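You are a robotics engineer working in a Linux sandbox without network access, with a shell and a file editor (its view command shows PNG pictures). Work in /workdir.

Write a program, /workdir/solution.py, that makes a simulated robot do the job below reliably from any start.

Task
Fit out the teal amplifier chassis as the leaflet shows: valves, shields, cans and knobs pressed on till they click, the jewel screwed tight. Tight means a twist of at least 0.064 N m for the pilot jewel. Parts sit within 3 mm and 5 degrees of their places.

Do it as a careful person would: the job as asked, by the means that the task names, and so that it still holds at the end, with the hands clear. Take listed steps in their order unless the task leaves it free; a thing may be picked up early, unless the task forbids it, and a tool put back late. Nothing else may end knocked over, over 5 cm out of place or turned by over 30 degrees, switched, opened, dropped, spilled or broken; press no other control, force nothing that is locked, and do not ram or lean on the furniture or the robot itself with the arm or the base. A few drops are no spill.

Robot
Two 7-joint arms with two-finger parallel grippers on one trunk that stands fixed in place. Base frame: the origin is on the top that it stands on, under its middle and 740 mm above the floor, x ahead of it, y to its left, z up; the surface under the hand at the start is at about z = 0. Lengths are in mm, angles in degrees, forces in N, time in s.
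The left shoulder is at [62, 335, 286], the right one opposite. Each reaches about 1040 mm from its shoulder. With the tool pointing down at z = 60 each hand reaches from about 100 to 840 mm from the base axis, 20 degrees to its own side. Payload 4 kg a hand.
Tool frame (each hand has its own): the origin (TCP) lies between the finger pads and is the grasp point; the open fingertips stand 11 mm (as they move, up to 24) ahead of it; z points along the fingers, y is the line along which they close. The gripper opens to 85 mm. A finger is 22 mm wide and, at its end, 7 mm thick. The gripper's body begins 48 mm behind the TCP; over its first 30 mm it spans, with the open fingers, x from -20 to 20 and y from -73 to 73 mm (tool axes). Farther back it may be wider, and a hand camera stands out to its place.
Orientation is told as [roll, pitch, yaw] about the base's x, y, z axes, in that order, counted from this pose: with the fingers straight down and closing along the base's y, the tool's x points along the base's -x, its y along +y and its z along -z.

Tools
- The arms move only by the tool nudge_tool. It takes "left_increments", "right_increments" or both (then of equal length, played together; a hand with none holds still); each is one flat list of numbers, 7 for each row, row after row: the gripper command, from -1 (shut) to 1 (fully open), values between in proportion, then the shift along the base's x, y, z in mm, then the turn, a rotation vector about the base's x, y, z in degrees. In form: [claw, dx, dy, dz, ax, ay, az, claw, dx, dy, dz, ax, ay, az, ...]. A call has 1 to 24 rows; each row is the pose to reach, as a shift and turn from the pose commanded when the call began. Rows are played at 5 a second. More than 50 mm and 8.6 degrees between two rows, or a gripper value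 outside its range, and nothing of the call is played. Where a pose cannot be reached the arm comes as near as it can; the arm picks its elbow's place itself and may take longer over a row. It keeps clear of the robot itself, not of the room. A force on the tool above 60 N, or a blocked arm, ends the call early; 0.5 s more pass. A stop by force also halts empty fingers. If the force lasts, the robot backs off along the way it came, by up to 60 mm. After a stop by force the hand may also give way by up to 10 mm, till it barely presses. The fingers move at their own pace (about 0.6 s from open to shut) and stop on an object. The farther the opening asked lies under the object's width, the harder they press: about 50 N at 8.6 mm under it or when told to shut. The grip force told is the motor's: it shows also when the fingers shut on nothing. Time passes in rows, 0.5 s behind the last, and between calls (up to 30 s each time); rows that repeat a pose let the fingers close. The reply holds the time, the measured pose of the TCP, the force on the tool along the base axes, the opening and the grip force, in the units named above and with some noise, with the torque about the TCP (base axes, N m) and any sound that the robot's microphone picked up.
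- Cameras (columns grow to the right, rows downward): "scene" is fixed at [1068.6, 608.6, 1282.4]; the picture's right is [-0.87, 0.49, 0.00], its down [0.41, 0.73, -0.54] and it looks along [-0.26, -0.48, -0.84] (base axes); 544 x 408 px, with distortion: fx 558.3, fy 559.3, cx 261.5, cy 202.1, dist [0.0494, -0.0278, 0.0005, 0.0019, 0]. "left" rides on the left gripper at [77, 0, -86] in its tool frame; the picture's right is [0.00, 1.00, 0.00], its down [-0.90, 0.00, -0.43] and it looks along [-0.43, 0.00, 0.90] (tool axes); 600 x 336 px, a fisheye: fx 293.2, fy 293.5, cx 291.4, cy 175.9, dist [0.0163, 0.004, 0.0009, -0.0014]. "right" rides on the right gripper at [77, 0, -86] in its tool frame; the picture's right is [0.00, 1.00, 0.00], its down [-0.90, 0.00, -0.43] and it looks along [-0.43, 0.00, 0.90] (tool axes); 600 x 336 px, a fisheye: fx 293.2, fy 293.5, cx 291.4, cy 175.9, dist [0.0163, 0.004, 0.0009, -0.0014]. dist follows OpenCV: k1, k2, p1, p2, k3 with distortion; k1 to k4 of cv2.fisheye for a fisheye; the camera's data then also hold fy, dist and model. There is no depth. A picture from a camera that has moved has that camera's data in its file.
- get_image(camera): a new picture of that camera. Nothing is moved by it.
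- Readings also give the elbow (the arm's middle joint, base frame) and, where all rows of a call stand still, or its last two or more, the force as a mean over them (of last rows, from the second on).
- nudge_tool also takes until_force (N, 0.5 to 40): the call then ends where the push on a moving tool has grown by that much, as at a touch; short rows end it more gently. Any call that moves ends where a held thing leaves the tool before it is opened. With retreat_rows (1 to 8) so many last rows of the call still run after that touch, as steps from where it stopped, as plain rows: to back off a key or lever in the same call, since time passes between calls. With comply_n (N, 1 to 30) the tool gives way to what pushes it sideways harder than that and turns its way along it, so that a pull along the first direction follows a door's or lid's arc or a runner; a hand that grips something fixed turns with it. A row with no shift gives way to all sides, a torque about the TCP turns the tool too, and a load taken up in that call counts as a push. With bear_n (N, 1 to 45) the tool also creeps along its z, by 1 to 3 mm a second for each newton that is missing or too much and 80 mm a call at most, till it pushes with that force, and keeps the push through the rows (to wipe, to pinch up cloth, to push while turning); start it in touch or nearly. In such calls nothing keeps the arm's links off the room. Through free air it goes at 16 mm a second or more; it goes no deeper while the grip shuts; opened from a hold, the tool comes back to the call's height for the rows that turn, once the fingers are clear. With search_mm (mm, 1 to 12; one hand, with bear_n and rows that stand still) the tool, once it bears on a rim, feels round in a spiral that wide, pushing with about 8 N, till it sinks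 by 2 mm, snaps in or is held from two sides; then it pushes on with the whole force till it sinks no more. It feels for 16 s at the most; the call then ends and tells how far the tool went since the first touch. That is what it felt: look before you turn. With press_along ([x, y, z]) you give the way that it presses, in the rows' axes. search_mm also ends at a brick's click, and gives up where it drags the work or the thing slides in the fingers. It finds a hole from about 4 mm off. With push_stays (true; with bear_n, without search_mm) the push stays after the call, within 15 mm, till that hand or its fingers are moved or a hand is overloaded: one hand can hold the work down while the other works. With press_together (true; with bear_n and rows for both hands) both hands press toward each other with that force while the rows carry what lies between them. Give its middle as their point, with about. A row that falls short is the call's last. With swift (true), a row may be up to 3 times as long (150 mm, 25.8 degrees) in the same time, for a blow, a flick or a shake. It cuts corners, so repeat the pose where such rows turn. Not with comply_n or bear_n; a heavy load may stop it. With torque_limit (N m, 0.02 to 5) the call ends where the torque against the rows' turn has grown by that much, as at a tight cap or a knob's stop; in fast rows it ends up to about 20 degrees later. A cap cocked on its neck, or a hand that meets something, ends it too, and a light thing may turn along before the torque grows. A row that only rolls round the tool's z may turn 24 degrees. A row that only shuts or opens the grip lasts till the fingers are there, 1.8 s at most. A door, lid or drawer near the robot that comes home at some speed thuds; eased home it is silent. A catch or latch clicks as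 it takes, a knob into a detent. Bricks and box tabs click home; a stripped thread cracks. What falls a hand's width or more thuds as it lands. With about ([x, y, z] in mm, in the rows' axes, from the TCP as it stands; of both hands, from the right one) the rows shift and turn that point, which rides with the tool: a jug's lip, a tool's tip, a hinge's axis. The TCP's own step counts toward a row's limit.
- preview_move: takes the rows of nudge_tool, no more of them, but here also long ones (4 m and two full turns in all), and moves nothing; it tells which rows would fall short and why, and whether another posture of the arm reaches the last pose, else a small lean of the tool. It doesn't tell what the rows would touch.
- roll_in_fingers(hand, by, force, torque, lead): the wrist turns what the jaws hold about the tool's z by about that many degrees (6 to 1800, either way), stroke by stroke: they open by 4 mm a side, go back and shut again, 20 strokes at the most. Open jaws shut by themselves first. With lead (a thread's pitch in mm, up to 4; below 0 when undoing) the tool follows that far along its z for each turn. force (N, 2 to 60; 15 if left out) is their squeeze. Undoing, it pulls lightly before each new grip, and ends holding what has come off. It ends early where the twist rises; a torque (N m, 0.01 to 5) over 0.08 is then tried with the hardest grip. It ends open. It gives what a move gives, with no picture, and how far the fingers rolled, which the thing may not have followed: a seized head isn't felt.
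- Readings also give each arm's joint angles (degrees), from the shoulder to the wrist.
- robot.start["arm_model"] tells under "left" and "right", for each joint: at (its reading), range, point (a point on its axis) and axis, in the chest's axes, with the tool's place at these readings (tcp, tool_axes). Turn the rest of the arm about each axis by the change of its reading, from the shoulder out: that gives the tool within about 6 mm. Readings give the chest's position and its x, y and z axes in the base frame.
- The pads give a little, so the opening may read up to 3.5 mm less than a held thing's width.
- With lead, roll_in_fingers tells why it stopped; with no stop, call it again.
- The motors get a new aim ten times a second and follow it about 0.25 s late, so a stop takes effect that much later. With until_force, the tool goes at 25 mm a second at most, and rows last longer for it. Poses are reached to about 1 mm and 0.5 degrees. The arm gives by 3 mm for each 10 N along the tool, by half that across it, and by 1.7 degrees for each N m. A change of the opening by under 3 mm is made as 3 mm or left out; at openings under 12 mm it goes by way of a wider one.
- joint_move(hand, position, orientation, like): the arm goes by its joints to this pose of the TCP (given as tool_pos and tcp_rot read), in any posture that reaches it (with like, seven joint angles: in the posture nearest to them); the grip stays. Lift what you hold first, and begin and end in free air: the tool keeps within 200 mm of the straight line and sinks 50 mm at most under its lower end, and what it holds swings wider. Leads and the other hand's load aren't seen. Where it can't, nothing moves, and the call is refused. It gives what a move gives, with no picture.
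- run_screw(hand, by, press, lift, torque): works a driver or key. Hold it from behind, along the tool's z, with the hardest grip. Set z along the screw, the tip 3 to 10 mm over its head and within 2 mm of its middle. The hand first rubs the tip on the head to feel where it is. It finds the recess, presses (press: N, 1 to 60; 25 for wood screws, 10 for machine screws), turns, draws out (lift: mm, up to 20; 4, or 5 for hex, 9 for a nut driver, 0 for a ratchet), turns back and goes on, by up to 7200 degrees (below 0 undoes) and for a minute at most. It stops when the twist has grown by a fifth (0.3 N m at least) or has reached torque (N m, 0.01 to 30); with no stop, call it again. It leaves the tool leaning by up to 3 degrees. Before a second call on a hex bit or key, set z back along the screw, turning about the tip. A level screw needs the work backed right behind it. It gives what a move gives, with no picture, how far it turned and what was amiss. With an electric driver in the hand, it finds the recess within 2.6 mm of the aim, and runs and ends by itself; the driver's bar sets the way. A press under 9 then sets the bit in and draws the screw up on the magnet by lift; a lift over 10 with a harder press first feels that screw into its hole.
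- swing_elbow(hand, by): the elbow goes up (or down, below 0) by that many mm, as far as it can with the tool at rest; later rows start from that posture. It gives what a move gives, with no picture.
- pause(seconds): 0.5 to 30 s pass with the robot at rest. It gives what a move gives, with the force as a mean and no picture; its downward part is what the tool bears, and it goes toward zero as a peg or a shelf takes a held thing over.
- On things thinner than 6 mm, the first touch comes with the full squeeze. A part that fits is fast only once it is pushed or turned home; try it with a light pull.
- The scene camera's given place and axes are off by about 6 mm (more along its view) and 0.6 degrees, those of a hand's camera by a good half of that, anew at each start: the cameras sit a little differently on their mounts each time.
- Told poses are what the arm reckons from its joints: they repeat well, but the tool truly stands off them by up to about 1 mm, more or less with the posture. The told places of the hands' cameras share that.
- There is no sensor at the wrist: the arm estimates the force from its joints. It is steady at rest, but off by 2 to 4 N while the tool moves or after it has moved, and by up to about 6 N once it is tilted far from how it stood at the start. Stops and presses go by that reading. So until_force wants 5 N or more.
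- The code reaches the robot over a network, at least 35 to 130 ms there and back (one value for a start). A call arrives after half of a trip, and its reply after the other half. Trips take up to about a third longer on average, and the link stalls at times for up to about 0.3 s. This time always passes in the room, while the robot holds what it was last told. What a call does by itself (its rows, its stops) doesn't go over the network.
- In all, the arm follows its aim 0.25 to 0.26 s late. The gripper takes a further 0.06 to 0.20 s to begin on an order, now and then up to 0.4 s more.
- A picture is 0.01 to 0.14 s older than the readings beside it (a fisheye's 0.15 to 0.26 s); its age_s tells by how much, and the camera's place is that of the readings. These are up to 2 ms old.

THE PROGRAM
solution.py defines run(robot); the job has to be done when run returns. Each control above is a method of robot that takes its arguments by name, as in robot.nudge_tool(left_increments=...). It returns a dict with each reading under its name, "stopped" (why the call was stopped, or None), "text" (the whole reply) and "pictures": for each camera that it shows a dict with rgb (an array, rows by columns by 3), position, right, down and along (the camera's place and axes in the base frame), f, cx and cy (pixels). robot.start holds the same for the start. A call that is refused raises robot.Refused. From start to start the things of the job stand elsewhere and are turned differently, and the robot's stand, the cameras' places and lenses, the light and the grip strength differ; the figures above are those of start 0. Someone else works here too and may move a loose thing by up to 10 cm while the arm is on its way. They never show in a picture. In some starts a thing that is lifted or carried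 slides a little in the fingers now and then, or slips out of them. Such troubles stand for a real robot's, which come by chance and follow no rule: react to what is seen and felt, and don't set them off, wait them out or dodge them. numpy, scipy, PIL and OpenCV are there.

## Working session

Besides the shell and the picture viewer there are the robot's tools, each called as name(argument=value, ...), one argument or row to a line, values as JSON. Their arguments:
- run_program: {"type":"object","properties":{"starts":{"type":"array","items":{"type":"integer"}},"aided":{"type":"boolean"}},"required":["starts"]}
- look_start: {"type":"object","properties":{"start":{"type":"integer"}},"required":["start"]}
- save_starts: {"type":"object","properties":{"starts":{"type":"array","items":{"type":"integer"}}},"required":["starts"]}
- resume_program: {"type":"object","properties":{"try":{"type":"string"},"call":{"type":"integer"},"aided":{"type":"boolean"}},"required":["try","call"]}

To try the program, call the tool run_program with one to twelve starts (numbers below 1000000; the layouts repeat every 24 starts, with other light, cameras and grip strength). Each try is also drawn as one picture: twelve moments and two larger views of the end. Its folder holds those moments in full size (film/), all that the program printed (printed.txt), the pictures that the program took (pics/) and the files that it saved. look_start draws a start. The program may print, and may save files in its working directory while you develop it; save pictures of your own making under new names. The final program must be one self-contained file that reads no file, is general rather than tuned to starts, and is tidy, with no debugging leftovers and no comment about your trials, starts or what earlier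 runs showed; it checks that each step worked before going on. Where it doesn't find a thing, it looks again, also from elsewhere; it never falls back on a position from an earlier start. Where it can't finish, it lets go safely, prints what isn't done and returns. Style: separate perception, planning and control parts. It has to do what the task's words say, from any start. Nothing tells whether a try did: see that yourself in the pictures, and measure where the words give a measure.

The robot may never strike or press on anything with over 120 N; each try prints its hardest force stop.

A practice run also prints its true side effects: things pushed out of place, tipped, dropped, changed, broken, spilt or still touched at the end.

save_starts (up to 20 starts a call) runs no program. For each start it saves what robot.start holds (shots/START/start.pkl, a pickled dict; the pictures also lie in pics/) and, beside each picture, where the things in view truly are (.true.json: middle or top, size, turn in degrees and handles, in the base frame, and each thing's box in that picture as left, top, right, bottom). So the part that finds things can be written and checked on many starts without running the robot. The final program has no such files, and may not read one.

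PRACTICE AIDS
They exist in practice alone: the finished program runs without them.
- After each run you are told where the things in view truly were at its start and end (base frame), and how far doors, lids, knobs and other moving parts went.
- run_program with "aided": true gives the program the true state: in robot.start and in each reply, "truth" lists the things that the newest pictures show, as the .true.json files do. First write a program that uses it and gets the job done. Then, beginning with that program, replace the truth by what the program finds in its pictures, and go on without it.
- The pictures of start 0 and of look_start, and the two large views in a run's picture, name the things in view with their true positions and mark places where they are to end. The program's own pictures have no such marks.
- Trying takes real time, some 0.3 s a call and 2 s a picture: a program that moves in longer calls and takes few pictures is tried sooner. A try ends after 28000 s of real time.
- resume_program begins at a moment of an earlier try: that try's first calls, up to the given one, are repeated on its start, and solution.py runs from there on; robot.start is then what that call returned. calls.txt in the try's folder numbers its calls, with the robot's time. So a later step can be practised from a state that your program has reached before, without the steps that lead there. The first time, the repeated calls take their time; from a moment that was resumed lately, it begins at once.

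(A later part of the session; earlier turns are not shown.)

```bash
cd /workdir && cat src/a_models.py src/e_control.py
```

```text
"""Fit out the valve amplifier chassis as its leaflet shows.

The file has five parts: models of the things, perception, planning, control and the job itself.
The table of the segmentation network's weights closes it. Lengths are in mm, angles in degrees,
forces in N. Poses are 4 x 4 matrices in the base frame.
"""
import base64
import collections
import contextlib
import functools
import itertools
import lzma
from dataclasses import dataclass, field

import cv2
import numpy as np
from scipy.optimize import least_squares
from scipy.spatial.transform import Rotation

# ======================================================================================
# Models
# ======================================================================================

UP = np.array([0.0, 0.0, 1.0])
TOOL_DOWN = np.diag([-1.0, 1.0, -1.0])


def unit(v):
    v = np.asarray(v, float)
    return v / np.maximum(np.linalg.norm(v, axis=-1, keepdims=True), 1e-9)


def dot(a, b):
    return np.sum(a * b, axis=-1)


def angle_between(a, b):
    return np.degrees(np.arccos(np.clip(dot(unit(a), unit(b)), -1, 1)))


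def wrap(angle):
    return (angle + 180) % 360 - 180


def heading_of(vector):
    return np.degrees(np.arctan2(vector[..., 1], vector[..., 0]))


def turn(axis, angle):
    """Rotation matrices about an axis; the angle may be an array."""
    vectors = np.asarray(angle, float)[..., None] * unit(axis)
    return Rotation.from_rotvec(vectors.reshape(-1, 3), degrees=True).as_matrix().reshape(vectors.shape + (3,))


def turn_vector(rotation):
    return Rotation.from_matrix(rotation).as_rotvec(degrees=True)


def pose_of(position, rotation):
    position, rotation = np.asarray(position, float), np.asarray(rotation, float)
    pose = np.zeros(np.broadcast_shapes(position.shape[:-1], rotation.shape[:-2]) + (4, 4))
    pose[..., :3, :3], pose[..., :3, 3], pose[..., 3, 3] = rotation, position, 1
    return pose


def shifted(pose, offset):
    return pose_of(pose[..., :3, 3] + offset, pose[..., :3, :3])


def apply(pose, points):
    return np.asarray(points, float) @ np.swapaxes(pose[..., :3, :3], -1, -2) + pose[..., None, :3, 3]


def frame_along(axis):
    """A rotation whose z is the axis and whose y is level."""
    level = np.cross(UP, axis)
    y = unit(level) if np.linalg.norm(level) > 1e-6 else np.array([0.0, 1.0, 0.0])
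    return np.stack([np.cross(y, axis), y, axis], axis=-1)


@dataclass(frozen=True, eq=False)
class Kind:
    """A solid of revolution: convex pieces, each a list of (height over the foot, radius)."""
    name: str
    pieces: tuple
    plug: float = 0.0
    hold: tuple = (0.0, 0.0)
    width: float = 0.0

    @property
    def length(self):
        return self.pieces[-1][-1][0]

    @property
    def radius(self):
        return max(r for piece in self.pieces for _, r in piece)


RECTIFIER = Kind("rectifier valve", (((0, 9), (11, 9)), ((11, 16.3), (31, 16.3)),
                                     ((31, 15.6), (67, 15.6), (73, 12.5), (77.5, 7), (79, 2))), 11, (11, 68), 32)
POWER_VALVE = Kind("power valve", (((0, 9), (11, 9)), ((11, 18.5), (31, 18.5)),
                                   ((31, 18), (78, 18), (85, 14.5), (91, 8), (93, 2))), 11, (11, 80), 37)
SMALL_VALVE = Kind("small valve", (((0, 5.5), (7, 5.5)), ((7, 9.8), (45, 9.8), (50, 7.5), (53, 3), (55, 0.8))),
                   7, (7, 46), 20)
SHIELD = Kind("valve shield", (((0, 13.4), (62, 13.4)),), 0, (0, 62), 27)
CAN = Kind("capacitor can", (((0, 9), (11, 9)), ((11, 15.7), (59, 15.7))), 11, (11, 59), 31.5)
KNOB = Kind("control knob", (((0, 13.3), (3, 13.3)), ((3, 11.6), (20, 10.8))), 0, (3, 20), 24)
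JEWEL = Kind("pilot jewel", (((0, 11), (13, 11)), ((13, 9.6), (17, 9.2), (20.5, 5.5), (22, 1))), 0, (0, 15), 23)
BIG_SOCKET = Kind("big socket", (((0, 16.6),),))
SMALL_SOCKET = Kind("small socket", (((0, 11.3),),))
SHAFT = Kind("shaft", (((0, 6), (3, 6)), ((3, 3), (15, 3))))
STUD = Kind("stud", (((0, 10), (3, 10)), ((3, 4.5), (11, 4.5))))
BIG_RING = Kind("big holder ring", (((0, 19), (12, 19)),))
SMALL_RING = Kind("small holder ring", (((0, 15.5), (8, 15.5)),))
LEAD_PLUG = Kind("test lead's plug", (((0, 2.5), (15, 5.5)), ((15, 7.3), (49, 7.3)), ((49, 3.2), (79, 3.2))))
PART_KINDS = (RECTIFIER, POWER_VALVE, SMALL_VALVE, SHIELD, CAN, KNOB, JEWEL)
KINDS = PART_KINDS + (BIG_SOCKET, SMALL_SOCKET, SHAFT, STUD, BIG_RING, SMALL_RING, LEAD_PLUG)
MOUNT_FOOT = {BIG_SOCKET: 69.0, SMALL_SOCKET: 65.0, SHAFT: 57.0, STUD: 57.0}


@dataclass(eq=False)
class Body:
    """A thing of some kind in its place; the axis runs from its foot to its top."""
    kind: Kind
    centre: np.ndarray
    axis: np.ndarray = field(default_factory=UP.copy)
    sureness: float = 0.0
    evidence: int = 0

    def at(self, height):
        return self.centre + (np.asarray(height, float)[..., None] - self.kind.length / 2) * self.axis

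    @property
    def tilt(self):
        return float(angle_between(self.axis, UP))

    @property
    def rests_flat(self):
        return self.tilt < 1.5 or abs(self.tilt - 90) < 1.5 and self.kind.length > 2 * self.kind.radius

    @property
    def frame(self):
        return pose_of(self.centre, frame_along(self.axis))

    def span(self, direction):
        """The body's extent along its axis or across it, whichever is nearer to a direction."""
        return self.kind.length if abs(self.axis @ direction) > 0.7 else 2 * self.kind.radius

    def overlaps(self, other):
        """Whether two bodies lie so deep in each other that they cannot both be there."""
        own, others = (body.at(np.linspace(0.25, 0.75, 7) * body.kind.length) for body in (self, other))
        return np.linalg.norm(own[:, None] - others, axis=-1).min() < 0.6 * (self.kind.radius + other.kind.radius)

    def moved(self, pose):
        return Body(self.kind, apply(pose, [self.centre])[0], pose[:3, :3] @ self.axis)


def level_pose(x, y, yaw):
    return pose_of(np.stack(np.broadcast_arrays(x, y, 0.0), axis=-1), turn(UP, yaw))


def standing(kind, foot):
    return Body(kind, np.asarray(foot, float) + UP * kind.length / 2)


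def lying(kind, point, heading):
    return Body(kind, np.asarray(point, float) + UP * kind.width / 2, turn(UP, heading)[:, 0])


class Obstacles:
    """Boxes, given as (pose, half size), and bodies, with the distance of spheres from them."""

    def __init__(self, boxes=(), bodies=()):
        self.solids = [(pose, np.asarray(half, float)) for pose, half in boxes]
        for body in bodies:
            for piece in body.kind.pieces:
                low, high = piece[0][0], piece[-1][0]
                self.solids.append((pose_of(body.at((low + high) / 2), frame_along(body.axis)),
                                    np.array([max(r for _, r in piece), (high - low) / 2])))

    def distances(self, centres, radii, enough=15.0):
        """Each sphere's distance from the nearest solid, up to `enough`."""
        points = np.ascontiguousarray(centres.reshape(-1, 3).T, np.float32)
        radii = np.broadcast_to(radii, centres.shape[:-1]).astype(np.float32).ravel()
        result = np.full(len(radii), enough, np.float32)
        low, high = (points - radii).min(axis=1, initial=np.inf), (points + radii).max(axis=1, initial=-np.inf)
        for pose, half in self.solids:
            middle, bound = pose[:3, 3], abs(pose[:3, :3]) @ (half if len(half) == 3 else half[[0, 0, 1]]) + enough
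            if np.all(middle + bound > low) and np.all(middle - bound < high):
                near = np.flatnonzero(points[2] - radii < np.float32(middle[2] + bound[2]))
                for k in (0, 1):
                    near = near[abs(points[k, near] - middle[k]) - radii[near] < bound[k]]
                local = abs(pose[:3, :3].T @ (points[:, near] - middle[:, None]))
                out = (local if len(half) == 3 else np.array([np.hypot(*local[:2]), local[2]])) - half[:, None]
                distance = np.linalg.norm(np.maximum(out, 0), axis=0) + np.minimum(out.max(axis=0), 0)
                result[near] = np.minimum(result[near], distance - radii[near])
        return result.reshape(centres.shape[:-1])

    def gap(self, poses, spheres, enough=15.0):
        """For each pose, the least distance of the spheres (x, y, z, radius) that ride with it."""
        batches = np.array_split(poses.reshape(-1, 4, 4), poses.size // 20000 + 1)
        gaps = [self.distances(apply(batch, spheres[:, :3]), spheres[:, 3], enough).min(axis=-1) for batch in batches]
        return np.concatenate(gaps).reshape(poses.shape[:-2])


BOARD_TOP = 12.0
DECK_TOP = 57.0
# Boxes of the chassis in its own frame, as (middle, half size): the deck and two transformers.
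CHASSIS_BOXES = (((0, 0, 34.5), (185, 100, 22.5)), ((-139, 68, 84.5), (32, 23, 27.5)), ((148.5, 68, 84.5), (25, 23, 27.5)))


@dataclass(frozen=True)
class Place:
    """A place on the deck: the part that goes there, the mount that takes it, and the seated foot's height."""
    kind: Kind
    mount: Kind
    xy: tuple
    seat: float

    @property
    def rim(self):
        """How high over its seat the part stands when it misses the mount's mouth."""
        return MOUNT_FOOT[self.mount] + self.mount.length - self.seat

    @property
    def seated(self):
        return standing(self.kind, (*self.xy, self.seat))


SMALL_XY = ((0, 2), (62, 2), (124, 2))
LEAFLET_STEPS = (
    (Place(RECTIFIER, BIG_SOCKET, (-56, 66), 58),) + tuple(Place(POWER_VALVE, BIG_SOCKET, (x, 66), 58) for x in (12, 80)),
    tuple(Place(SMALL_VALVE, SMALL_SOCKET, xy, 58) for xy in SMALL_XY),
    tuple(Place(SHIELD, SMALL_SOCKET, xy, 57) for xy in SMALL_XY),
    tuple(Place(CAN, BIG_SOCKET, (x, -4), 58) for x in (-140, -72)),
    (Place(JEWEL, STUD, (-140, -66), 59.5),) + tuple(Place(KNOB, SHAFT, (x, -62), 60) for x in (-50, 12, 74, 136)),
)
PART_COUNT = sum(map(len, LEAFLET_STEPS))
MOUNTS = {place.xy: standing(place.mount, (*place.xy, MOUNT_FOOT[place.mount])) for step in LEAFLET_STEPS for place in step}

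# The board in its own frame: half its size and the rings that it carries.
BOARD_HALF = (158.0, 379.0, 6.0)
BOARD_RINGS = [standing(BIG_RING if y < 0 or (x, y) == (-115, 260) else SMALL_RING, (x, y, BOARD_TOP))
               for x in (-115, -40) for y in (-335, -260, 260, 335)]
LEAFLET_HALF, LEAFLET_LEAN = (6.0, 211.0, 148.5), 27.0
LEAD_THICKNESS = 4.0

FULL_OPENING = 85.0
PAD_LENGTH = 37.5
PAD_HALF_WIDTH = 11.0
CAMERA_IN_TOOL = pose_of([77, 0, -86], np.array([[0, 1, 0], [-0.9029, 0, -0.4298], [-0.4298, 0, 0.9029]]).T)


def tip_ahead(opening):
    """How far the fingertips stand ahead of the TCP; the fingers swing on 57 mm links."""
    return 24.3 - 57 + np.sqrt(57 ** 2 - (opening / 2 - 5.4) ** 2)


# ======================================================================================
# Control
# ======================================================================================

class Setback(Exception):
    """A step that did not go as planned."""


class Arm:
    """One arm with its gripper and its camera.

    `held` is the part in its fingers, in the tool's frame. `aim` is the commanded pose while the tool
    presses on something; otherwise moves are reckoned from the measured pose. `pops` tells where
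    the hand was when a part was heard to come off its mount.
    """

    TOUCH, CATCH = 8.0, 12.0
    GIVE = 0.3
    SAFE_HEIGHT = 380.0

    def __init__(self, robot, side):
        self.robot, self.side, self.reply = robot, side, robot.start
        self.model, self.camera = robot.start["arm_model"][side], Camera()
        self.opening, self.held, self.aim = FULL_OPENING, None, None
        self.unloaded, self.sounds, self.pops = np.zeros(3), "", []

    def reading(self, name):
        return self.reply[f"{self.side}_{name}"]

    @property
    def pose(self):
        rotation = Rotation.from_euler("xyz", self.reading("tcp_rot"), degrees=True).as_matrix() @ TOOL_DOWN
        return pose_of(self.reading("tool_pos"), rotation)

    @property
    def commanded(self):
        return self.pose if self.aim is None else self.aim

    @property
    def load(self):
        return self.reading("force") - self.unloaded

    @property
    def twist(self):
        """The last joint's angle, counted about the tool's z."""
        return np.sign(np.dot(self.model["axis"][6], self.model["tool_axes"][2])) * self.reading("joint angles")[6]

    @property
    def sag(self):
        """How far the elbow is below its top, where routes are planned to have it."""
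        return Posture(self.side, self.pose).elbow[2] - self.reading("elbow")[2]

    @property
    def is_tangled(self):
        """Whether the shoulder or the wrist is turned inside out."""
        joints = self.reading("joint angles")
        return joints[1] < 0 or joints[5] < 0

    @property
    def spheres(self):
        return hand_spheres(max(self.reading("width"), self.opening), self.held)

    @property
    def foot(self):
        return self.held.moved(self.pose).at(0)

    @property
    def is_holding(self):
        """Whether the fingers are as far apart as the held part needs."""
        if self.held is None:
            return False
        slack = self.reading("width") - self.held.span([0, 1, 0])
        return self.held.kind.width - 2 * self.held.kind.radius - 6 < slack < 3

    def is_at(self, goal, distance=2.0, angle=1.5):
        offset = np.linalg.inv(goal) @ self.pose
        return np.linalg.norm(offset[:3, 3]) < distance and np.linalg.norm(turn_vector(offset[:3, :3])) < angle

    def order(self, control, **arguments):
        before = self.pose
        try:
            self.reply = getattr(self.robot, control)(**arguments)
        except self.robot.Refused as refusal:
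            raise Setback(f"the robot refused: {refusal}") from None
        heard = "".join(line for line in self.reply["text"].splitlines() if line.startswith("heard"))
        self.sounds, self.aim = self.sounds + heard, None
        if "pop" in heard:
            self.pops.append((np.array([before, self.pose]), self.spheres))

    def view(self, distance, with_held=False):
        picture = self.robot.get_image(camera=self.side)["pictures"][self.side]
        return View(picture, self.camera, self.reading("width"), distance, None if with_held else self.held)

    def play(self, poses, keep_aim=False, **options):
        """Play poses as rows. False if the robot stopped before their end."""
        for first in range(0, len(poses), 24):
            chunk, here = np.asarray(poses[first:first + 24]), self.commanded
            rows = np.column_stack([np.full(len(chunk), 2 * self.opening / FULL_OPENING - 1), chunk[:, :3, 3] - here[:3, 3],
                                    turn_vector(chunk[:, :3, :3] @ here[:3, :3].T)])
            self.order("nudge_tool", **{f"{self.side}_increments": rows.ravel().tolist()}, **options)
            if self.reply["stopped"]:
                return False
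            self.aim = chunk[-1] if keep_aim else None
        return True

    def follow(self, legs):
        """Go along the legs of a route, with a short rest at each corner: briskly, but slower when coming down low."""
        poses, was_tangled = [self.pose], self.is_tangled
        for leg in legs:
            sinking = (np.diff(leg[:, 2, 3], prepend=leg[0, 2, 3]) < -5) & (leg[:, 2, 3] < 210)
            for pose in (*leg[sinking | (np.arange(len(leg))[::-1] % 3 == 0)], leg[-1]):
                poses += list(glide(poses[-1], pose, 42, 8))
        done = 1
        while done < len(poses):
            stage = self.before_elbow_sinks(poses[done:done + 24])
            if not self.play(stage) or not self.is_at(stage[-1], 4, 1.3) or self.is_tangled and not was_tangled:
                return
            self.raise_elbow()
            done += len(stage)

    def before_elbow_sinks(self, poses):
        """The poses up to where the elbow would have drifted too low, as the joints take the shortest way."""
        joints, limit = np.array(self.reading("joint angles")), max(self.sag, 0) + 40
        for count, goal in enumerate(poses):
            for _ in range(2):
                pose, axes, points = self.links_at(joints)
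                jacobian = np.vstack([np.radians(np.cross(axes, pose[:3, 3] - points).T), axes.T])
                error = np.append(goal[:3, 3] - pose[:3, 3], turn_vector(goal[:3, :3] @ pose[:3, :3].T))
                joints = joints + np.linalg.pinv(jacobian) @ error
            if count > 2 and Posture(self.side, goal).elbow[2] - points[3, 2] > limit:
                return poses[:count]
        return poses

    def raise_elbow(self):
        if self.sag > 15 and not self.is_tangled:
            with contextlib.suppress(Setback):
                self.order("swing_elbow", hand=self.side, by=float(self.sag))

    def links_at(self, joints):
        """For some joint angles: the tool's pose, the joints' axes and a point on each."""
        points, axes = np.array(self.model["point"]), np.array(self.model["axis"])
        rotations = turn(axes, joints - self.model["at"])
        chest = pose_of(self.reply["chest position"], np.transpose(self.reply["chest axes"]))
        steps = pose_of(points - dot(rotations, points[:, None]), rotations)
        links = np.array(list(itertools.accumulate(steps, np.matmul, initial=chest))[1:])
        return (links[-1] @ pose_of(self.model["tcp"], np.transpose(self.model["tool_axes"])),
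                dot(links[:, :3, :3], axes[:, None]), apply(links, points[:, None])[:, 0])

    def untangle(self):
        """Raise the arm, and there turn it, by short moves of its joints, into the posture that routes are planned for."""
        self.rise(max(self.SAFE_HEIGHT - self.pose[2, 3], 0))
        present = np.array(self.reading("joint angles"))
        raised = np.array([0, 18, 0, 80, 0, 35, 0])
        for start, goal in itertools.pairwise((present, raised + present * (raised == 0), raised)):
            for joints in np.linspace(start, goal, int(abs(goal - start).max() / 30) + 2)[1:]:
                pose = self.links_at(joints)[0]
                orientation = Rotation.from_matrix(pose[:3, :3] @ TOOL_DOWN).as_euler("xyz", degrees=True)
                with contextlib.suppress(Setback):
                    self.order("joint_move", hand=self.side, position=pose[:3, 3].tolist(), orientation=orientation.tolist(),
                               like=joints.tolist())

    def relax(self):
        """Take any push off the tool."""
        if not self.is_at(self.commanded, 1.2, 180):
            self.play([*glide(self.commanded, self.pose, 20), self.pose], keep_aim=True)

    def rise(self, height):
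        self.relax()
        self.follow([within_reach(self.side, glide(self.pose, shifted(self.pose, UP * height), 6))])

    def lift_to(self, level):
        """Lift the relaxed tool straight up to a level, gently at first. False if what it holds is caught."""
        root = np.sqrt(max(level - self.commanded[2, 3], 1))
        rises = np.linspace(0, root, 1 + int(2.5 * root))[1:] ** 2
        poses = within_reach(self.side, shifted(self.commanded, UP * rises[:, None]))
        return self.play(poses, keep_aim=True, until_force=min(self.CATCH + max(self.load[2], 0), 40))

    def feel_to(self, goal, step=4.0, force=TOUCH, **options):
        """Go straight to a pose but stop at a touch. Returns how far short of it the tool is."""
        self.play(glide(self.commanded, goal, step), until_force=force, **options)
        return np.linalg.norm(self.pose[:3, 3] - goal[:3, 3])

    def set_opening(self, opening):
        self.relax()
        self.opening = float(min(opening, FULL_OPENING))
        self.play([self.commanded] * 2)

    def tare(self):
        """Take the present force as that of the free tool, and forget what was heard."""
        self.unloaded, self.sounds = np.array(self.reading("force")), ""

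    def push(self, force, floor):
        """Push down, giving way to the sides, till something snaps in, the force is reached or the TCP is down at a height."""
        for _ in range(25):
            load = self.load
            if "snap" in self.sounds or load[2] > force - 2 or self.pose[2, 3] < floor:
                break
            sideways = unit(load * (1 - UP)) * max(np.hypot(*load[:2]) - 2.5, 0)
            step = self.GIVE * (0.8 * sideways - np.clip(force - load[2] + 2, 7, 14) * UP)
            if not self.play([shifted(self.commanded, step * share) for share in (0.5, 1, 1)], keep_aim=True):
                break

    def feel_round(self, radius, force):
        """Rub the held part on what it touches, in a spiral, till it sinks in."""
        self.play([self.commanded] * 5, bear_n=force, search_mm=radius, press_along=[0, 0, -1])

    def roll(self, angle, torque):
        """Screw what stands between the fingers. Returns the angle turned and whether the twist has risen to the torque."""
        self.order("roll_in_fingers", hand=self.side, by=float(angle), force=15, torque=torque, lead=1)
        self.opening, why = self.reading("width"), self.reply["stopped"]
        if why and "torque asked" not in why:
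            raise Setback(f"the screwing stopped: {why}")
        return self.reply["fingers rolled"], bool(why)
```

run_program(
  starts=[90,91,92,93,94,95,96,97,98,99,100,101],
  aided=true,
)

```text
start 90: the program ran to its end; ended at 1771 s after 865 calls; force stops 0; side effects: none; picture: runs/043_start90/film.png
truly, at the start (base frame, mm): valve amplifier chassis middle [615.0, 10.0, 62.0], turned 90.0 degrees; small valve middle [574.0, 418.0, 10.0], turned 61.0 degrees; small valve middle [647.0, 234.0, 22.0], turned 56.0 degrees; small valve middle [497.0, 424.0, 10.0], turned 151.0 degrees; valve shield middle [607.0, 219.0, 25.0], turned -113.0 degrees; valve shield middle [645.0, 369.0, 25.0], turned -140.0 degrees; valve shield middle [585.0, -293.0, 25.0], turned -92.0 degrees; power valve middle [519.0, -440.0, 18.0], turned -82.0 degrees; power valve middle [525.0, 270.0, 60.0], turned -90.0 degrees; rectifier valve middle [736.0, -388.0, 16.0], turned 88.0 degrees; capacitor can middle [356.0, -221.0, 16.0], turned 153.0 degrees; capacitor can middle [465.0, -209.0, 23.0], turned 147.0 degrees; control knob middle [552.0, -219.0, 22.0], turned -137.0 degrees; control knob middle [814.0, -196.0, 15.0], turned -23.0 degrees; control knob middle [751.0, 253.0, 22.0], turned 55.0 degrees; control knob middle [720.0, 339.0, 22.0], turned -5.0 degrees
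truly, at the end (base frame, mm): valve amplifier chassis middle [616.0, 10.0, 62.0], turned 90.0 degrees; small valve middle [614.0, 10.0, 86.0], turned 71.0 degrees; small valve middle [614.0, 72.0, 86.0], turned 44.0 degrees; valve shield middle [614.0, 134.0, 88.0], turned 56.0 degrees; valve shield middle [614.0, 10.0, 88.0], turned 42.0 degrees; valve shield middle [614.0, 72.0, 88.0], turned 73.0 degrees; power valve middle [550.0, 90.0, 105.0], turned 24.0 degrees; power valve middle [550.0, 22.0, 105.0], turned 145.0 degrees; rectifier valve middle [550.0, -46.0, 98.0], turned -123.0 degrees; capacitor can middle [620.0, -130.0, 88.0], turned -144.0 degrees; capacitor can middle [620.0, -62.0, 88.0], turned -101.0 degrees; control knob middle [678.0, 84.0, 70.0], turned 177.0 degrees; control knob middle [678.0, 146.0, 70.0], turned -3.0 degrees; control knob middle [678.0, 22.0, 70.0], turned -34.0 degrees; control knob middle [678.0, -40.0, 70.0], turned 64.0 degrees; pilot jewel middle [682.0, -130.0, 71.0], turned 18.0 degrees
[865] All parts are fitted.
[865] cpu 124 calls 865 pics 174 MB 261

start 91: the program ran to its end; ended at 2418 s after 1135 calls; force stops 0; side effects: none; picture: runs/043_start91/film.png
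truly, at the start (base frame, mm): valve amplifier chassis middle [644.0, 25.0, 62.0], turned 175.0 degrees; small valve middle [550.0, 261.0, 22.0], turned 13.0 degrees; small valve middle [753.0, 180.0, 22.0], turned -3.0 degrees; small valve middle [724.0, 221.0, 22.0], turned -22.0 degrees; valve shield middle [560.0, 364.0, 19.0], turned 21.0 degrees; valve shield middle [662.0, 330.0, 25.0], turned 143.0 degrees; valve shield middle [554.0, -453.0, 13.0], turned -48.0 degrees; power valve middle [832.0, -276.0, 21.0], turned -90.0 degrees; power valve middle [610.0, 385.0, 18.0], turned 85.0 degrees; rectifier valve middle [452.0, -242.0, 16.0], turned -150.0 degrees; capacitor can middle [458.0, -301.0, 21.0], turned -132.0 degrees; capacitor can middle [647.0, -276.0, 28.0], turned 180.0 degrees; control knob middle [816.0, -241.0, 10.0], turned 125.0 degrees; control knob middle [727.0, -419.0, 22.0], turned -67.0 degrees; control knob middle [564.0, 208.0, 22.0], turned 134.0 degrees; control knob middle [700.0, 275.0, 22.0], turned 81.0 degrees
truly, at the end (base frame, mm): valve amplifier chassis middle [645.0, 25.0, 62.0], turned 175.0 degrees; small valve middle [583.0, 28.0, 87.0], turned 93.0 degrees; small valve middle [521.0, 34.0, 86.0], turned 90.0 degrees; valve shield middle [521.0, 34.0, 88.0], turned 51.0 degrees; valve shield middle [645.0, 23.0, 88.0], turned 58.0 degrees; valve shield middle [583.0, 28.0, 88.0], turned -169.0 degrees; power valve middle [628.0, -40.0, 105.0], turned -9.0 degrees; power valve middle [560.0, -34.0, 105.0], turned 142.0 degrees; rectifier valve middle [695.0, -45.0, 98.0], turned -162.0 degrees; capacitor can middle [717.0, 23.0, 89.0], turned 134.0 degrees; capacitor can middle [785.0, 17.0, 88.0], turned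 105.0 degrees; control knob middle [515.0, 99.0, 70.0], turned 65.0 degrees; control knob middle [577.0, 93.0, 70.0], turned 69.0 degrees; control knob middle [638.0, 88.0, 70.0], turned -1.0 degrees; control knob middle [700.0, 83.0, 70.0], turned -10.0 degrees; pilot jewel middle [790.0, 79.0, 71.0], turned 4.0 degrees
[409] valve shield: something is in the part's way
[439] valve shield: something is in the part's way
[505] valve shield: something is in the part's way
[537] valve shield: something is in the part's way
[567] valve shield: something is in the part's way
[596] valve shield: something is in the part's way
[687] capacitor can: the part slipped out
[813] capacitor can: the part did not click
[1135] All parts are fitted.
[1135] cpu 121 calls 1135 pics 231 MB 299

start 92: the program ran to its end; ended at 1818 s after 956 calls; force stops 0; side effects: ps red was pushed out of place; picture: runs/043_start92/film.png
truly, at the start (base frame, mm): valve amplifier chassis middle [535.0, -63.0, 62.0], turned -96.0 degrees; small valve middle [444.0, 365.0, 12.0], turned 151.0 degrees; small valve middle [603.0, 368.0, 10.0], turned 38.0 degrees; small valve middle [515.0, 321.0, 22.0], turned 31.0 degrees; valve shield middle [688.0, 226.0, 25.0], turned 110.0 degrees; valve shield middle [435.0, 282.0, 25.0], turned 168.0 degrees; valve shield middle [624.0, -323.0, 25.0], turned -91.0 degrees; power valve middle [475.0, -375.0, 60.0], turned -90.0 degrees; power valve middle [475.0, 220.0, 60.0], turned -90.0 degrees; rectifier valve middle [342.0, -282.0, 16.0], turned -32.0 degrees; capacitor can middle [765.0, -442.0, 16.0], turned 78.0 degrees; capacitor can middle [492.0, -453.0, 16.0], turned 124.0 degrees; control knob middle [672.0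, -464.0, 10.0], turned 83.0 degrees; control knob middle [767.0, -268.0, 10.0], turned -134.0 degrees; control knob middle [633.0, 364.0, 10.0], turned 45.0 degrees; control knob middle [697.0, 159.0, 22.0], turned -8.0 degrees
truly, at the end (base frame, mm): valve amplifier chassis middle [536.0, -63.0, 62.0], turned -96.0 degrees; valve shield middle [525.0, -187.0, 88.0], turned -122.0 degrees; valve shield middle [538.0, -63.0, 88.0], turned 161.0 degrees; valve shield middle [531.0, -125.0, 88.0], turned 167.0 degrees; power valve middle [593.0, -149.0, 105.0], turned 85.0 degrees; power valve middle [600.0, -82.0, 105.0], turned 167.0 degrees; rectifier valve middle [607.0, -14.0, 98.0], turned 169.0 degrees; capacitor can middle [539.0, 9.0, 88.0], turned 164.0 degrees; capacitor can middle [546.0, 77.0, 88.0], turned 120.0 degrees; control knob middle [473.0, -68.0, 70.0], turned -98.0 degrees; control knob middle [460.0, -192.0, 70.0], turned 145.0 degrees; control knob middle [466.0, -130.0, 70.0], turned -60.0 degrees; control knob middle [479.0, -7.0, 70.0], turned -5.0 degrees; pilot jewel middle [485.0, 83.0, 71.0], turned -82.0 degrees; green patch plug middle [393.0, 424.0, 7.0], turned 80.0 degrees; green patch plug middle [393.0, 396.0, 7.0], turned 53.0 degrees
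[956] All parts are fitted.
[956] cpu 99 calls 956 pics 160 MB 258

start 93: the program ran to its end; ended at 2215 s after 1086 calls; force stops 0; side effects: none; picture: runs/043_start93/film.png
truly, at the start (base frame, mm): valve amplifier chassis middle [615.0, -40.0, 62.0], turned 90.0 degrees; small valve middle [574.0, 257.0, 22.0], turned 148.0 degrees; small valve middle [713.0, 279.0, 22.0], turned -6.0 degrees; small valve middle [690.0, 233.0, 22.0], turned 23.0 degrees; valve shield middle [683.0, 376.0, 15.0], turned -165.0 degrees; valve shield middle [511.0, 355.0, 21.0], turned 132.0 degrees; valve shield middle [705.0, -421.0, 25.0], turned -83.0 degrees; power valve middle [706.0, -461.0, 18.0], turned 88.0 degrees; power valve middle [525.0, 220.0, 60.0], turned -90.0 degrees; rectifier valve middle [773.0, -368.0, 28.0], turned 112.0 degrees; capacitor can middle [553.0, -348.0, 28.0], turned 25.0 degrees; capacitor can middle [425.0, -370.0, 16.0], turned -151.0 degrees; control knob middle [568.0, -272.0, 22.0], turned -130.0 degrees; control knob middle [812.0, -265.0, 16.0], turned 169.0 degrees; control knob middle [751.0, 323.0, 22.0], turned 142.0 degrees; control knob middle [689.0, 187.0, 22.0], turned -7.0 degrees
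truly, at the end (base frame, mm): valve amplifier chassis middle [616.0, -40.0, 62.0], turned 90.0 degrees; valve shield middle [614.0, 22.0, 88.0], turned -111.0 degrees; valve shield middle [614.0, -40.0, 88.0], turned 171.0 degrees; valve shield middle [614.0, 84.0, 88.0], turned 156.0 degrees; power valve middle [549.0, 39.0, 105.0], turned 23.0 degrees; power valve middle [550.0, -28.0, 105.0], turned 74.0 degrees; rectifier valve middle [550.0, -96.0, 98.0], turned 40.0 degrees; capacitor can middle [620.0, -180.0, 88.0], turned -63.0 degrees; capacitor can middle [620.0, -112.0, 88.0], turned 79.0 degrees; control knob middle [678.0, -90.0, 70.0], turned 111.0 degrees; control knob middle [678.0, 96.0, 70.0], turned -105.0 degrees; control knob middle [678.0, -28.0, 70.0], turned 128.0 degrees; control knob middle [678.0, 34.0, 70.0], turned 169.0 degrees; pilot jewel middle [682.0, -180.0, 71.0], turned -169.0 degrees; green patch plug middle [443.0, 424.0, 7.0], turned 80.0 degrees; orange band t-shirt middle [306.0, -445.0, 40.0], its own corners (two of the hem, then the upper outer ends) [[304.0, -375.0, 1.0], [338.0, -454.0, 2.0], [209.0, -456.0, 1.0], [376.0, -387.0, 1.0]], the middle of its top edge [249.0, -518.0, 9.0], 16% lying open
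[112] rectifier valve: the part slipped out
[187] rectifier valve: no part is at hand
[518] valve shield: the part slipped out
[761] pilot jewel: the part slipped out
[1083] All parts are fitted.
[1083] cpu 140 calls 1083 pics 264 MB 363

start 94: the program ran to its end; ended at 1764 s after 835 calls; force stops 0; side effects: none; picture: runs/043_start94/film.png
truly, at the start (base frame, mm): valve amplifier chassis middle [615.0, -77.0, 62.0], turned 86.0 degrees; small valve middle [702.0, 199.0, 22.0], turned -24.0 degrees; small valve middle [662.0, 281.0, 22.0], turned -108.0 degrees; small valve middle [438.0, 169.0, 22.0], turned -98.0 degrees; valve shield middle [577.0, 173.0, 25.0], turned -43.0 degrees; valve shield middle [520.0, 340.0, 25.0], turned 28.0 degrees; valve shield middle [623.0, -457.0, 15.0], turned -179.0 degrees; power valve middle [632.0, -314.0, 30.0], turned 161.0 degrees; power valve middle [649.0, 154.0, 30.0], turned -28.0 degrees; rectifier valve middle [362.0, -290.0, 16.0], turned 36.0 degrees; capacitor can middle [456.0, -443.0, 21.0], turned -91.0 degrees; capacitor can middle [383.0, -364.0, 16.0], turned -119.0 degrees; control knob middle [580.0, -358.0, 22.0], turned 65.0 degrees; control knob middle [735.0, -443.0, 10.0], turned -170.0 degrees; control knob middle [507.0, 159.0, 22.0], turned -147.0 degrees; control knob middle [644.0, 354.0, 16.0], turned 45.0 degrees
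truly, at the end (base frame, mm): valve amplifier chassis middle [616.0, -77.0, 62.0], turned 86.0 degrees; small valve middle [623.0, 46.0, 86.0], turned 86.0 degrees; valve shield middle [614.0, -77.0, 88.0], turned -108.0 degrees; valve shield middle [619.0, -15.0, 88.0], turned 56.0 degrees; valve shield middle [623.0, 47.0, 88.0], turned 27.0 degrees; power valve middle [556.0, 7.0, 105.0], turned -64.0 degrees; power valve middle [551.0, -60.0, 105.0], turned -154.0 degrees; rectifier valve middle [546.0, -128.0, 98.0], turned -6.0 degrees; capacitor can middle [614.0, -149.0, 88.0], turned -173.0 degrees; capacitor can middle [609.0, -217.0, 88.0], turned 32.0 degrees; control knob middle [688.0, 54.0, 70.0], turned -19.0 degrees; control knob middle [674.0, -132.0, 70.0], turned 175.0 degrees; control knob middle [679.0, -70.0, 70.0], turned 61.0 degrees; control knob middle [683.0, -8.0, 70.0], turned 28.0 degrees; pilot jewel middle [671.0, -222.0, 71.0], turned 115.0 degrees; red patch lead middle [600.0, -496.0, 3.0]
[361] valve shield: the part has slid in the fingers
[591] control knob: something is in the part's way
[609] control knob: the part is not where it was
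[621] control knob: the part is not where it was
[835] All parts are fitted.
[835] cpu 105 calls 835 pics 174 MB 258

start 95: the program ran to its end; ended at 1969 s after 962 calls; force stops 0; side effects: none; picture: runs/043_start95/film.png
truly, at the start (base frame, mm): valve amplifier chassis middle [627.0, 27.0, 62.0], turned 66.0 degrees; small valve middle [584.0, 409.0, 15.0], turned 28.0 degrees; small valve middle [524.0, 405.0, 16.0], turned 143.0 degrees; small valve middle [748.0, 380.0, 22.0], turned 1.0 degrees; valve shield middle [624.0, 364.0, 25.0], turned -115.0 degrees; valve shield middle [683.0, 412.0, 13.0], turned -178.0 degrees; valve shield middle [622.0, -273.0, 25.0], turned 134.0 degrees; power valve middle [653.0, -408.0, 25.0], turned -65.0 degrees; power valve middle [525.0, 270.0, 60.0], turned -90.0 degrees; rectifier valve middle [729.0, -282.0, 28.0], turned -174.0 degrees; capacitor can middle [784.0, -393.0, 16.0], turned 56.0 degrees; capacitor can middle [486.0, -411.0, 16.0], turned -156.0 degrees; control knob middle [579.0, -369.0, 22.0], turned -2.0 degrees; control knob middle [814.0, -228.0, 10.0], turned 84.0 degrees; control knob middle [617.0, 301.0, 22.0], turned -90.0 degrees; control knob middle [701.0, 357.0, 22.0], turned 79.0 degrees
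truly, at the end (base frame, mm): valve amplifier chassis middle [628.0, 27.0, 62.0], turned 66.0 degrees; small valve middle [626.0, 28.0, 86.0], turned -4.0 degrees; small valve middle [651.0, 84.0, 86.0], turned 72.0 degrees; valve shield middle [626.0, 28.0, 88.0], turned -30.0 degrees; valve shield middle [677.0, 141.0, 88.0], turned 108.0 degrees; valve shield middle [652.0, 84.0, 88.0], turned -81.0 degrees; power valve middle [573.0, 65.0, 105.0], turned -108.0 degrees; power valve middle [600.0, 127.0, 105.0], turned -73.0 degrees; rectifier valve middle [545.0, 2.0, 98.0], turned 161.0 degrees; capacitor can middle [602.0, -41.0, 88.0], turned 146.0 degrees; capacitor can middle [575.0, -103.0, 88.0], turned -153.0 degrees; control knob middle [690.0, 13.0, 70.0], turned -93.0 degrees; control knob middle [664.0, -44.0, 70.0], turned 68.0 degrees; control knob middle [715.0, 69.0, 70.0], turned 165.0 degrees; control knob middle [740.0, 126.0, 70.0], turned 100.0 degrees; pilot jewel middle [631.0, -128.0, 71.0], turned 63.0 degrees
[590] capacitor can: the part slipped out
[658] capacitor can: no part is at hand
[692] capacitor can: something is in the fingers' way
[962] All parts are fitted.
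[962] cpu 145 calls 962 pics 214 MB 293

start 96: the program ran to its end; ended at 2210 s after 1026 calls; force stops 0; side effects: none; picture: runs/043_start96/film.png
truly, at the start (base frame, mm): valve amplifier chassis middle [580.0, 24.0, 62.0], turned 13.0 degrees; small valve middle [463.0, 369.0, 10.0], turned 87.0 degrees; small valve middle [671.0, 194.0, 22.0], turned 172.0 degrees; small valve middle [679.0, 272.0, 22.0], turned 97.0 degrees; valve shield middle [618.0, 274.0, 25.0], turned 146.0 degrees; valve shield middle [624.0, 328.0, 25.0], turned -59.0 degrees; valve shield middle [450.0, -268.0, 25.0], turned 153.0 degrees; power valve middle [510.0, -462.0, 18.0], turned 136.0 degrees; power valve middle [539.0, 382.0, 18.0], turned 92.0 degrees; rectifier valve middle [614.0, -441.0, 16.0], turned -83.0 degrees; capacitor can middle [567.0, -335.0, 28.0], turned -75.0 degrees; capacitor can middle [689.0, -451.0, 16.0], turned -179.0 degrees; control knob middle [749.0, -433.0, 16.0], turned -127.0 degrees; control knob middle [727.0, -292.0, 22.0], turned -12.0 degrees; control knob middle [497.0, 266.0, 22.0], turned 31.0 degrees; control knob middle [691.0, 371.0, 12.0], turned -179.0 degrees
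truly, at the end (base frame, mm): valve amplifier chassis middle [581.0, 24.0, 62.0], turned 13.0 degrees; small valve middle [581.0, 26.0, 86.0], turned -82.0 degrees; small valve middle [641.0, 40.0, 86.0], turned -139.0 degrees; valve shield middle [701.0, 54.0, 88.0], turned 65.0 degrees; valve shield middle [641.0, 40.0, 88.0], turned 61.0 degrees; valve shield middle [581.0, 26.0, 88.0], turned -56.0 degrees; power valve middle [644.0, 106.0, 105.0], turned 129.0 degrees; power valve middle [577.0, 91.0, 105.0], turned 168.0 degrees; rectifier valve middle [511.0, 75.0, 98.0], turned 169.0 degrees; capacitor can middle [446.0, -13.0, 88.0], turned -172.0 degrees; capacitor can middle [512.0, 3.0, 88.0], turned -64.0 degrees; control knob middle [547.0, -48.0, 70.0], turned 70.0 degrees; control knob middle [728.0, -5.0, 70.0], turned 32.0 degrees; control knob middle [607.0, -34.0, 70.0], turned 150.0 degrees; control knob middle [667.0, -19.0, 70.0], turned -155.0 degrees; pilot jewel middle [460.0, -73.0, 71.0], turned -2.0 degrees
[601] capacitor can: the part slipped out
[671] capacitor can: no part is at hand
[779] control knob: the part is not where it was
[790] control knob: the part is not where it was
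[951] control knob: the part is not where it was
[1026] All parts are fitted.
[1026] cpu 149 calls 1026 pics 220 MB 287

start 97: the program ran to its end; ended at 1708 s after 808 calls; force stops 0; side effects: none; picture: runs/043_start97/film.png
truly, at the start (base frame, mm): valve amplifier chassis middle [565.0, -102.0, 62.0], turned 180.0 degrees; small valve middle [643.0, 370.0, 10.0], turned 91.0 degrees; small valve middle [439.0, 296.0, 22.0], turned -41.0 degrees; small valve middle [537.0, 167.0, 22.0], turned -59.0 degrees; valve shield middle [504.0, 382.0, 13.0], turned -142.0 degrees; valve shield middle [515.0, 214.0, 25.0], turned 169.0 degrees; valve shield middle [393.0, -273.0, 13.0], turned -155.0 degrees; power valve middle [391.0, -352.0, 18.0], turned 163.0 degrees; power valve middle [686.0, 152.0, 30.0], turned -37.0 degrees; rectifier valve middle [700.0, -343.0, 28.0], turned 157.0 degrees; capacitor can middle [761.0, -279.0, 24.0], turned -29.0 degrees; capacitor can middle [411.0, -436.0, 19.0], turned -77.0 degrees; control knob middle [492.0, -238.0, 22.0], turned 156.0 degrees; control knob middle [611.0, -341.0, 22.0], turned 109.0 degrees; control knob middle [491.0, 170.0, 22.0], turned 178.0 degrees; control knob middle [544.0, 362.0, 10.0], turned 80.0 degrees
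truly, at the end (base frame, mm): valve amplifier chassis middle [565.0, -102.0, 62.0], turned 180.0 degrees; small valve middle [441.0, -104.0, 86.0], turned 84.0 degrees; valve shield middle [441.0, -104.0, 88.0], turned -144.0 degrees; valve shield middle [565.0, -104.0, 88.0], turned 40.0 degrees; valve shield middle [503.0, -104.0, 88.0], turned 89.0 degrees; power valve middle [485.0, -168.0, 105.0], turned 168.0 degrees; power valve middle [553.0, -168.0, 105.0], turned -124.0 degrees; rectifier valve middle [621.0, -169.0, 98.0], turned 101.0 degrees; capacitor can middle [637.0, -99.0, 88.0], turned 120.0 degrees; capacitor can middle [705.0, -99.0, 88.0], turned -32.0 degrees; control knob middle [492.0, -40.0, 70.0], turned -129.0 degrees; control knob middle [616.0, -40.0, 70.0], turned 12.0 degrees; control knob middle [554.0, -40.0, 70.0], turned 75.0 degrees; control knob middle [430.0, -40.0, 70.0], turned 17.0 degrees; pilot jewel middle [706.0, -37.0, 71.0], turned 92.0 degrees; red patch lead middle [600.0, -495.0, 3.0]
[492] capacitor can: the part is not where it was
[805] All parts are fitted.
[805] cpu 126 calls 805 pics 163 MB 289

start 98: the program ran to its end; ended at 3678 s after 1700 calls; force stops 3, the hardest at 62 N; side effects: none; picture: runs/043_start98/film.png
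truly, at the start (base frame, mm): valve amplifier chassis middle [687.0, 79.0, 62.0], turned 178.0 degrees; small valve middle [542.0, 396.0, 22.0], turned 145.0 degrees; small valve middle [675.0, 452.0, 10.0], turned -96.0 degrees; small valve middle [604.0, 259.0, 22.0], turned 40.0 degrees; valve shield middle [796.0, 428.0, 25.0], turned 83.0 degrees; valve shield middle [546.0, 496.0, 13.0], turned 145.0 degrees; valve shield middle [500.0, -288.0, 13.0], turned -147.0 degrees; power valve middle [755.0, -368.0, 18.0], turned -91.0 degrees; power valve middle [553.0, 262.0, 30.0], turned -29.0 degrees; rectifier valve middle [474.0, -108.0, 16.0], turned -37.0 degrees; capacitor can middle [807.0, -255.0, 28.0], turned 139.0 degrees; capacitor can middle [643.0, -235.0, 28.0], turned 109.0 degrees; control knob middle [543.0, -345.0, 12.0], turned -172.0 degrees; control knob middle [798.0, -133.0, 22.0], turned 47.0 degrees; control knob middle [670.0, 299.0, 22.0], turned 74.0 degrees; control knob middle [676.0, 350.0, 22.0], turned -77.0 degrees
truly, at the end (base frame, mm): valve amplifier chassis middle [643.0, 166.0, 59.0], turned -176.0 degrees; small valve middle [519.0, 155.0, 79.0], turned -139.0 degrees; valve shield middle [519.0, 155.0, 82.0], turned 62.0 degrees; valve shield middle [642.0, 164.0, 85.0], turned 78.0 degrees; valve shield middle [580.0, 160.0, 83.0], turned -64.0 degrees; power valve middle [567.0, 95.0, 99.0], turned -118.0 degrees; power valve middle [634.0, 100.0, 101.0], turned 122.0 degrees; rectifier valve middle [702.0, 105.0, 96.0], turned -13.0 degrees; capacitor can middle [713.0, 176.0, 86.0], turned 121.0 degrees; capacitor can middle [781.0, 181.0, 88.0], turned 137.0 degrees; control knob middle [480.0, 200.0,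 62.0], turned 141.0 degrees; control knob middle [564.0, 223.0, 65.0], turned 111.0 degrees; control knob middle [626.0, 227.0, 67.0], turned 80.0 degrees; control knob middle [688.0, 232.0, 68.0], turned -41.0 degrees; pilot jewel middle [777.0, 243.0, 71.0], turned 119.0 degrees; amplifier leaflet middle [324.0, 81.0, 133.0], turned 102.0 degrees
in the fingers' way
[955] control knob: something is in the part's way
[1150] control knob: the part did not click
[1158] control knob: the part did not click
[1232] control knob: no part is at hand
[1306] control knob: no part is at hand
[1389] control knob: no part is at hand
[1455] control knob: no part is at hand
[1539] control knob: no part is at hand
[1558] control knob: the fingers missed the part
[1632] control knob: no part is at hand
[1700] CAP
[1700] cpu 236 calls 1700 pics 417 MB 396

start 99: the program ran to its end; ended at 1680 s after 780 calls; force stops 0; side effects: none; picture: runs/043_start99/film.png
truly, at the start (base frame, mm): valve amplifier chassis middle [630.0, -49.0, 62.0], turned -161.0 degrees; small valve middle [683.0, 243.0, 22.0], turned -168.0 degrees; small valve middle [653.0, 271.0, 22.0], turned -19.0 degrees; small valve middle [561.0, 336.0, 22.0], turned -59.0 degrees; valve shield middle [549.0, 444.0, 13.0], turned -103.0 degrees; valve shield middle [654.0, 332.0, 25.0], turned 1.0 degrees; valve shield middle [736.0, -398.0, 19.0], turned 24.0 degrees; power valve middle [683.0, -419.0, 21.0], turned -157.0 degrees; power valve middle [677.0, 407.0, 26.0], turned 64.0 degrees; rectifier valve middle [440.0, -257.0, 16.0], turned -148.0 degrees; capacitor can middle [675.0, -248.0, 28.0], turned 65.0 degrees; capacitor can middle [543.0, -404.0, 16.0], turned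 -91.0 degrees; control knob middle [562.0, -246.0, 22.0], turned 108.0 degrees; control knob middle [467.0, -390.0, 10.0], turned 140.0 degrees; control knob middle [745.0, 215.0, 22.0], turned 71.0 degrees; control knob middle [741.0, 388.0, 22.0], turned 26.0 degrees
truly, at the end (base frame, mm): valve amplifier chassis middle [631.0, -49.0, 62.0], turned -161.0 degrees; valve shield middle [573.0, -71.0, 88.0], turned -43.0 degrees; valve shield middle [631.0, -51.0, 88.0], turned 108.0 degrees; valve shield middle [514.0, -91.0, 88.0], turned -5.0 degrees; power valve middle [577.0, -138.0, 105.0], turned 154.0 degrees; power valve middle [641.0, -116.0, 105.0], turned 95.0 degrees; rectifier valve middle [705.0, -94.0, 98.0], turned -79.0 degrees; capacitor can middle [762.0, 0.0, 88.0], turned 115.0 degrees; capacitor can middle [698.0, -22.0, 88.0], turned 134.0 degrees; control knob middle [599.0, 5.0, 70.0], turned 111.0 degrees; control knob middle [482.0, -35.0, 70.0], turned 106.0 degrees; control knob middle [541.0, -15.0, 70.0], turned -22.0 degrees; control knob middle [658.0, 26.0, 70.0], turned -137.0 degrees; pilot jewel middle [742.0, 58.0, 71.0], turned -39.0 degrees; green patch plug middle [443.0, 474.0, 7.0], turned 80.0 degrees; green patch plug middle [443.0, 446.0, 7.0], turned 53.0 degrees
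[780] All parts are fitted.
[780] cpu 121 calls 780 pics 159 MB 255

start 100: the program ran to its end; ended at 3523 s after 1688 calls; force stops 0; side effects: none; picture: runs/043_start100/film.png
truly, at the start (base frame, mm): valve amplifier chassis middle [596.0, 1.0, 62.0], turned -65.0 degrees; small valve middle [719.0, 359.0, 22.0], turned 56.0 degrees; small valve middle [734.0, 257.0, 22.0], turned 180.0 degrees; small valve middle [489.0, 413.0, 14.0], turned 102.0 degrees; valve shield middle [537.0, 321.0, 25.0], turned 115.0 degrees; valve shield middle [641.0, 292.0, 25.0], turned 177.0 degrees; valve shield middle [672.0, -400.0, 13.0], turned 51.0 degrees; power valve middle [462.0, -393.0, 18.0], turned 1.0 degrees; power valve middle [525.0, 270.0, 60.0], turned -90.0 degrees; rectifier valve middle [684.0, -305.0, 28.0], turned -140.0 degrees; capacitor can middle [560.0, -281.0, 28.0], turned -57.0 degrees; capacitor can middle [737.0, -403.0, 16.0], turned 127.0 degrees; control knob middle [814.0, -309.0, 15.0], turned 85.0 degrees; control knob middle [766.0, -256.0, 22.0], turned -47.0 degrees; control knob middle [651.0, 405.0, 10.0], turned -167.0 degrees; control knob middle [581.0, 440.0, 12.0], turned 175.0 degrees
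truly, at the end (base frame, mm): valve amplifier chassis middle [597.0, 1.0, 62.0], turned -65.0 degrees; valve shield middle [625.0, -54.0, 88.0], turned -116.0 degrees; valve shield middle [651.0, -110.0, 88.0], turned 176.0 degrees; valve shield middle [599.0, 2.0, 88.0], turned -89.0 degrees; power valve middle [662.0, 18.0, 105.0], turned 67.0 degrees; power valve middle [691.0, -44.0, 105.0], turned 19.0 degrees; rectifier valve middle [633.0, 80.0, 98.0], turned -135.0 degrees; capacitor can middle [563.0, 65.0, 88.0], turned 124.0 degrees; capacitor can middle [534.0, 126.0, 88.0], turned 168.0 degrees; control knob middle [546.0, -36.0, 70.0], turned -40.0 degrees; control knob middle [598.0, -148.0, 70.0], turned -168.0 degrees; control knob middle [572.0, -92.0, 70.0], turned 102.0 degrees; control knob middle [748.0, 68.0, 22.0], turned -126.0 degrees; pilot jewel middle [478.0, 100.0, 71.0], turned 177.0 degrees; green patch plug middle [443.0, 474.0, 7.0], turned 80.0 degrees; green patch plug middle [443.0, 446.0, 7.0], turned 53.0 degrees
he part is not where it was
[996] control knob: no part is at hand
[1060] control knob: no part is at hand
[1196] control knob: no part is at hand
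[1263] control knob: no part is at hand
[1338] control knob: no part is at hand
[1411] control knob: no part is at hand
[1474] control knob: no part is at hand
[1546] control knob: no part is at hand
[1617] control knob: no part is at hand
[1684] control knob: no part is at hand
[1688] Not fitted: control knob
[1688] cpu 216 calls 1688 pics 467 MB 464

start 101: the program ran to its end; ended at 2359 s after 1193 calls; force stops 0; side effects: none; picture: runs/043_start101/film.png
truly, at the start (base frame, mm): valve amplifier chassis middle [602.0, -9.0, 62.0], turned -88.0 degrees; small valve middle [713.0, 413.0, 10.0], turned -98.0 degrees; small valve middle [642.0, 407.0, 10.0], turned 101.0 degrees; small valve middle [519.0, 380.0, 22.0], turned -120.0 degrees; valve shield middle [526.0, 218.0, 25.0], turned -111.0 degrees; valve shield middle [721.0, 252.0, 25.0], turned -116.0 degrees; valve shield middle [446.0, -377.0, 13.0], turned 72.0 degrees; power valve middle [367.0, -232.0, 18.0], turned 145.0 degrees; power valve middle [525.0, 270.0, 60.0], turned -90.0 degrees; rectifier valve middle [540.0, -390.0, 23.0], turned -120.0 degrees; capacitor can middle [568.0, -309.0, 28.0], turned 135.0 degrees; capacitor can middle [736.0, -304.0, 28.0], turned 141.0 degrees; control knob middle [715.0, -398.0, 10.0], turned 6.0 degrees; control knob middle [819.0, -335.0, 10.0], turned 174.0 degrees; control knob middle [565.0, 339.0, 22.0], turned -43.0 degrees; control knob middle [749.0, 319.0, 22.0], turned -126.0 degrees
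truly, at the end (base frame, mm): valve amplifier chassis middle [603.0, -9.0, 62.0], turned -88.0 degrees; valve shield middle [607.0, -71.0, 88.0], turned -131.0 degrees; valve shield middle [609.0, -133.0, 88.0], turned -133.0 degrees; valve shield middle [605.0, -9.0, 88.0], turned 120.0 degrees; power valve middle [672.0, -87.0, 105.0], turned -132.0 degrees; power valve middle [670.0, -19.0, 105.0], turned -107.0 degrees; rectifier valve middle [668.0, 49.0, 98.0], turned 169.0 degrees; capacitor can middle [597.0, 63.0, 88.0], turned -145.0 degrees; capacitor can middle [595.0, 131.0, 88.0], turned 72.0 degrees; control knob middle [544.0, -85.0, 70.0], turned -69.0 degrees; control knob middle [546.0, -147.0, 70.0], turned 163.0 degrees; control knob middle [540.0, 39.0, 70.0], turned -77.0 degrees; control knob middle [542.0, -23.0, 70.0], turned 56.0 degrees; pilot jewel middle [533.0, 129.0, 71.0], turned -90.0 degrees; green patch plug middle [443.0, 474.0, 7.0], turned 80.0 degrees; green patch plug middle [443.0, 446.0, 7.0], turned 53.0 degrees
[337] small valve: something is in the fingers' way
[352] small valve: something is in the fingers' way
[533] valve shield: the part slipped out
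[641] valve shield: no part is at hand
[886] capacitor can: the part did not find the mouth of its mount
[917] capacitor can: the part has slid in the fingers
[1193] All parts are fitted.
[1193] cpu 146 calls 1193 pics 230 MB 287
```

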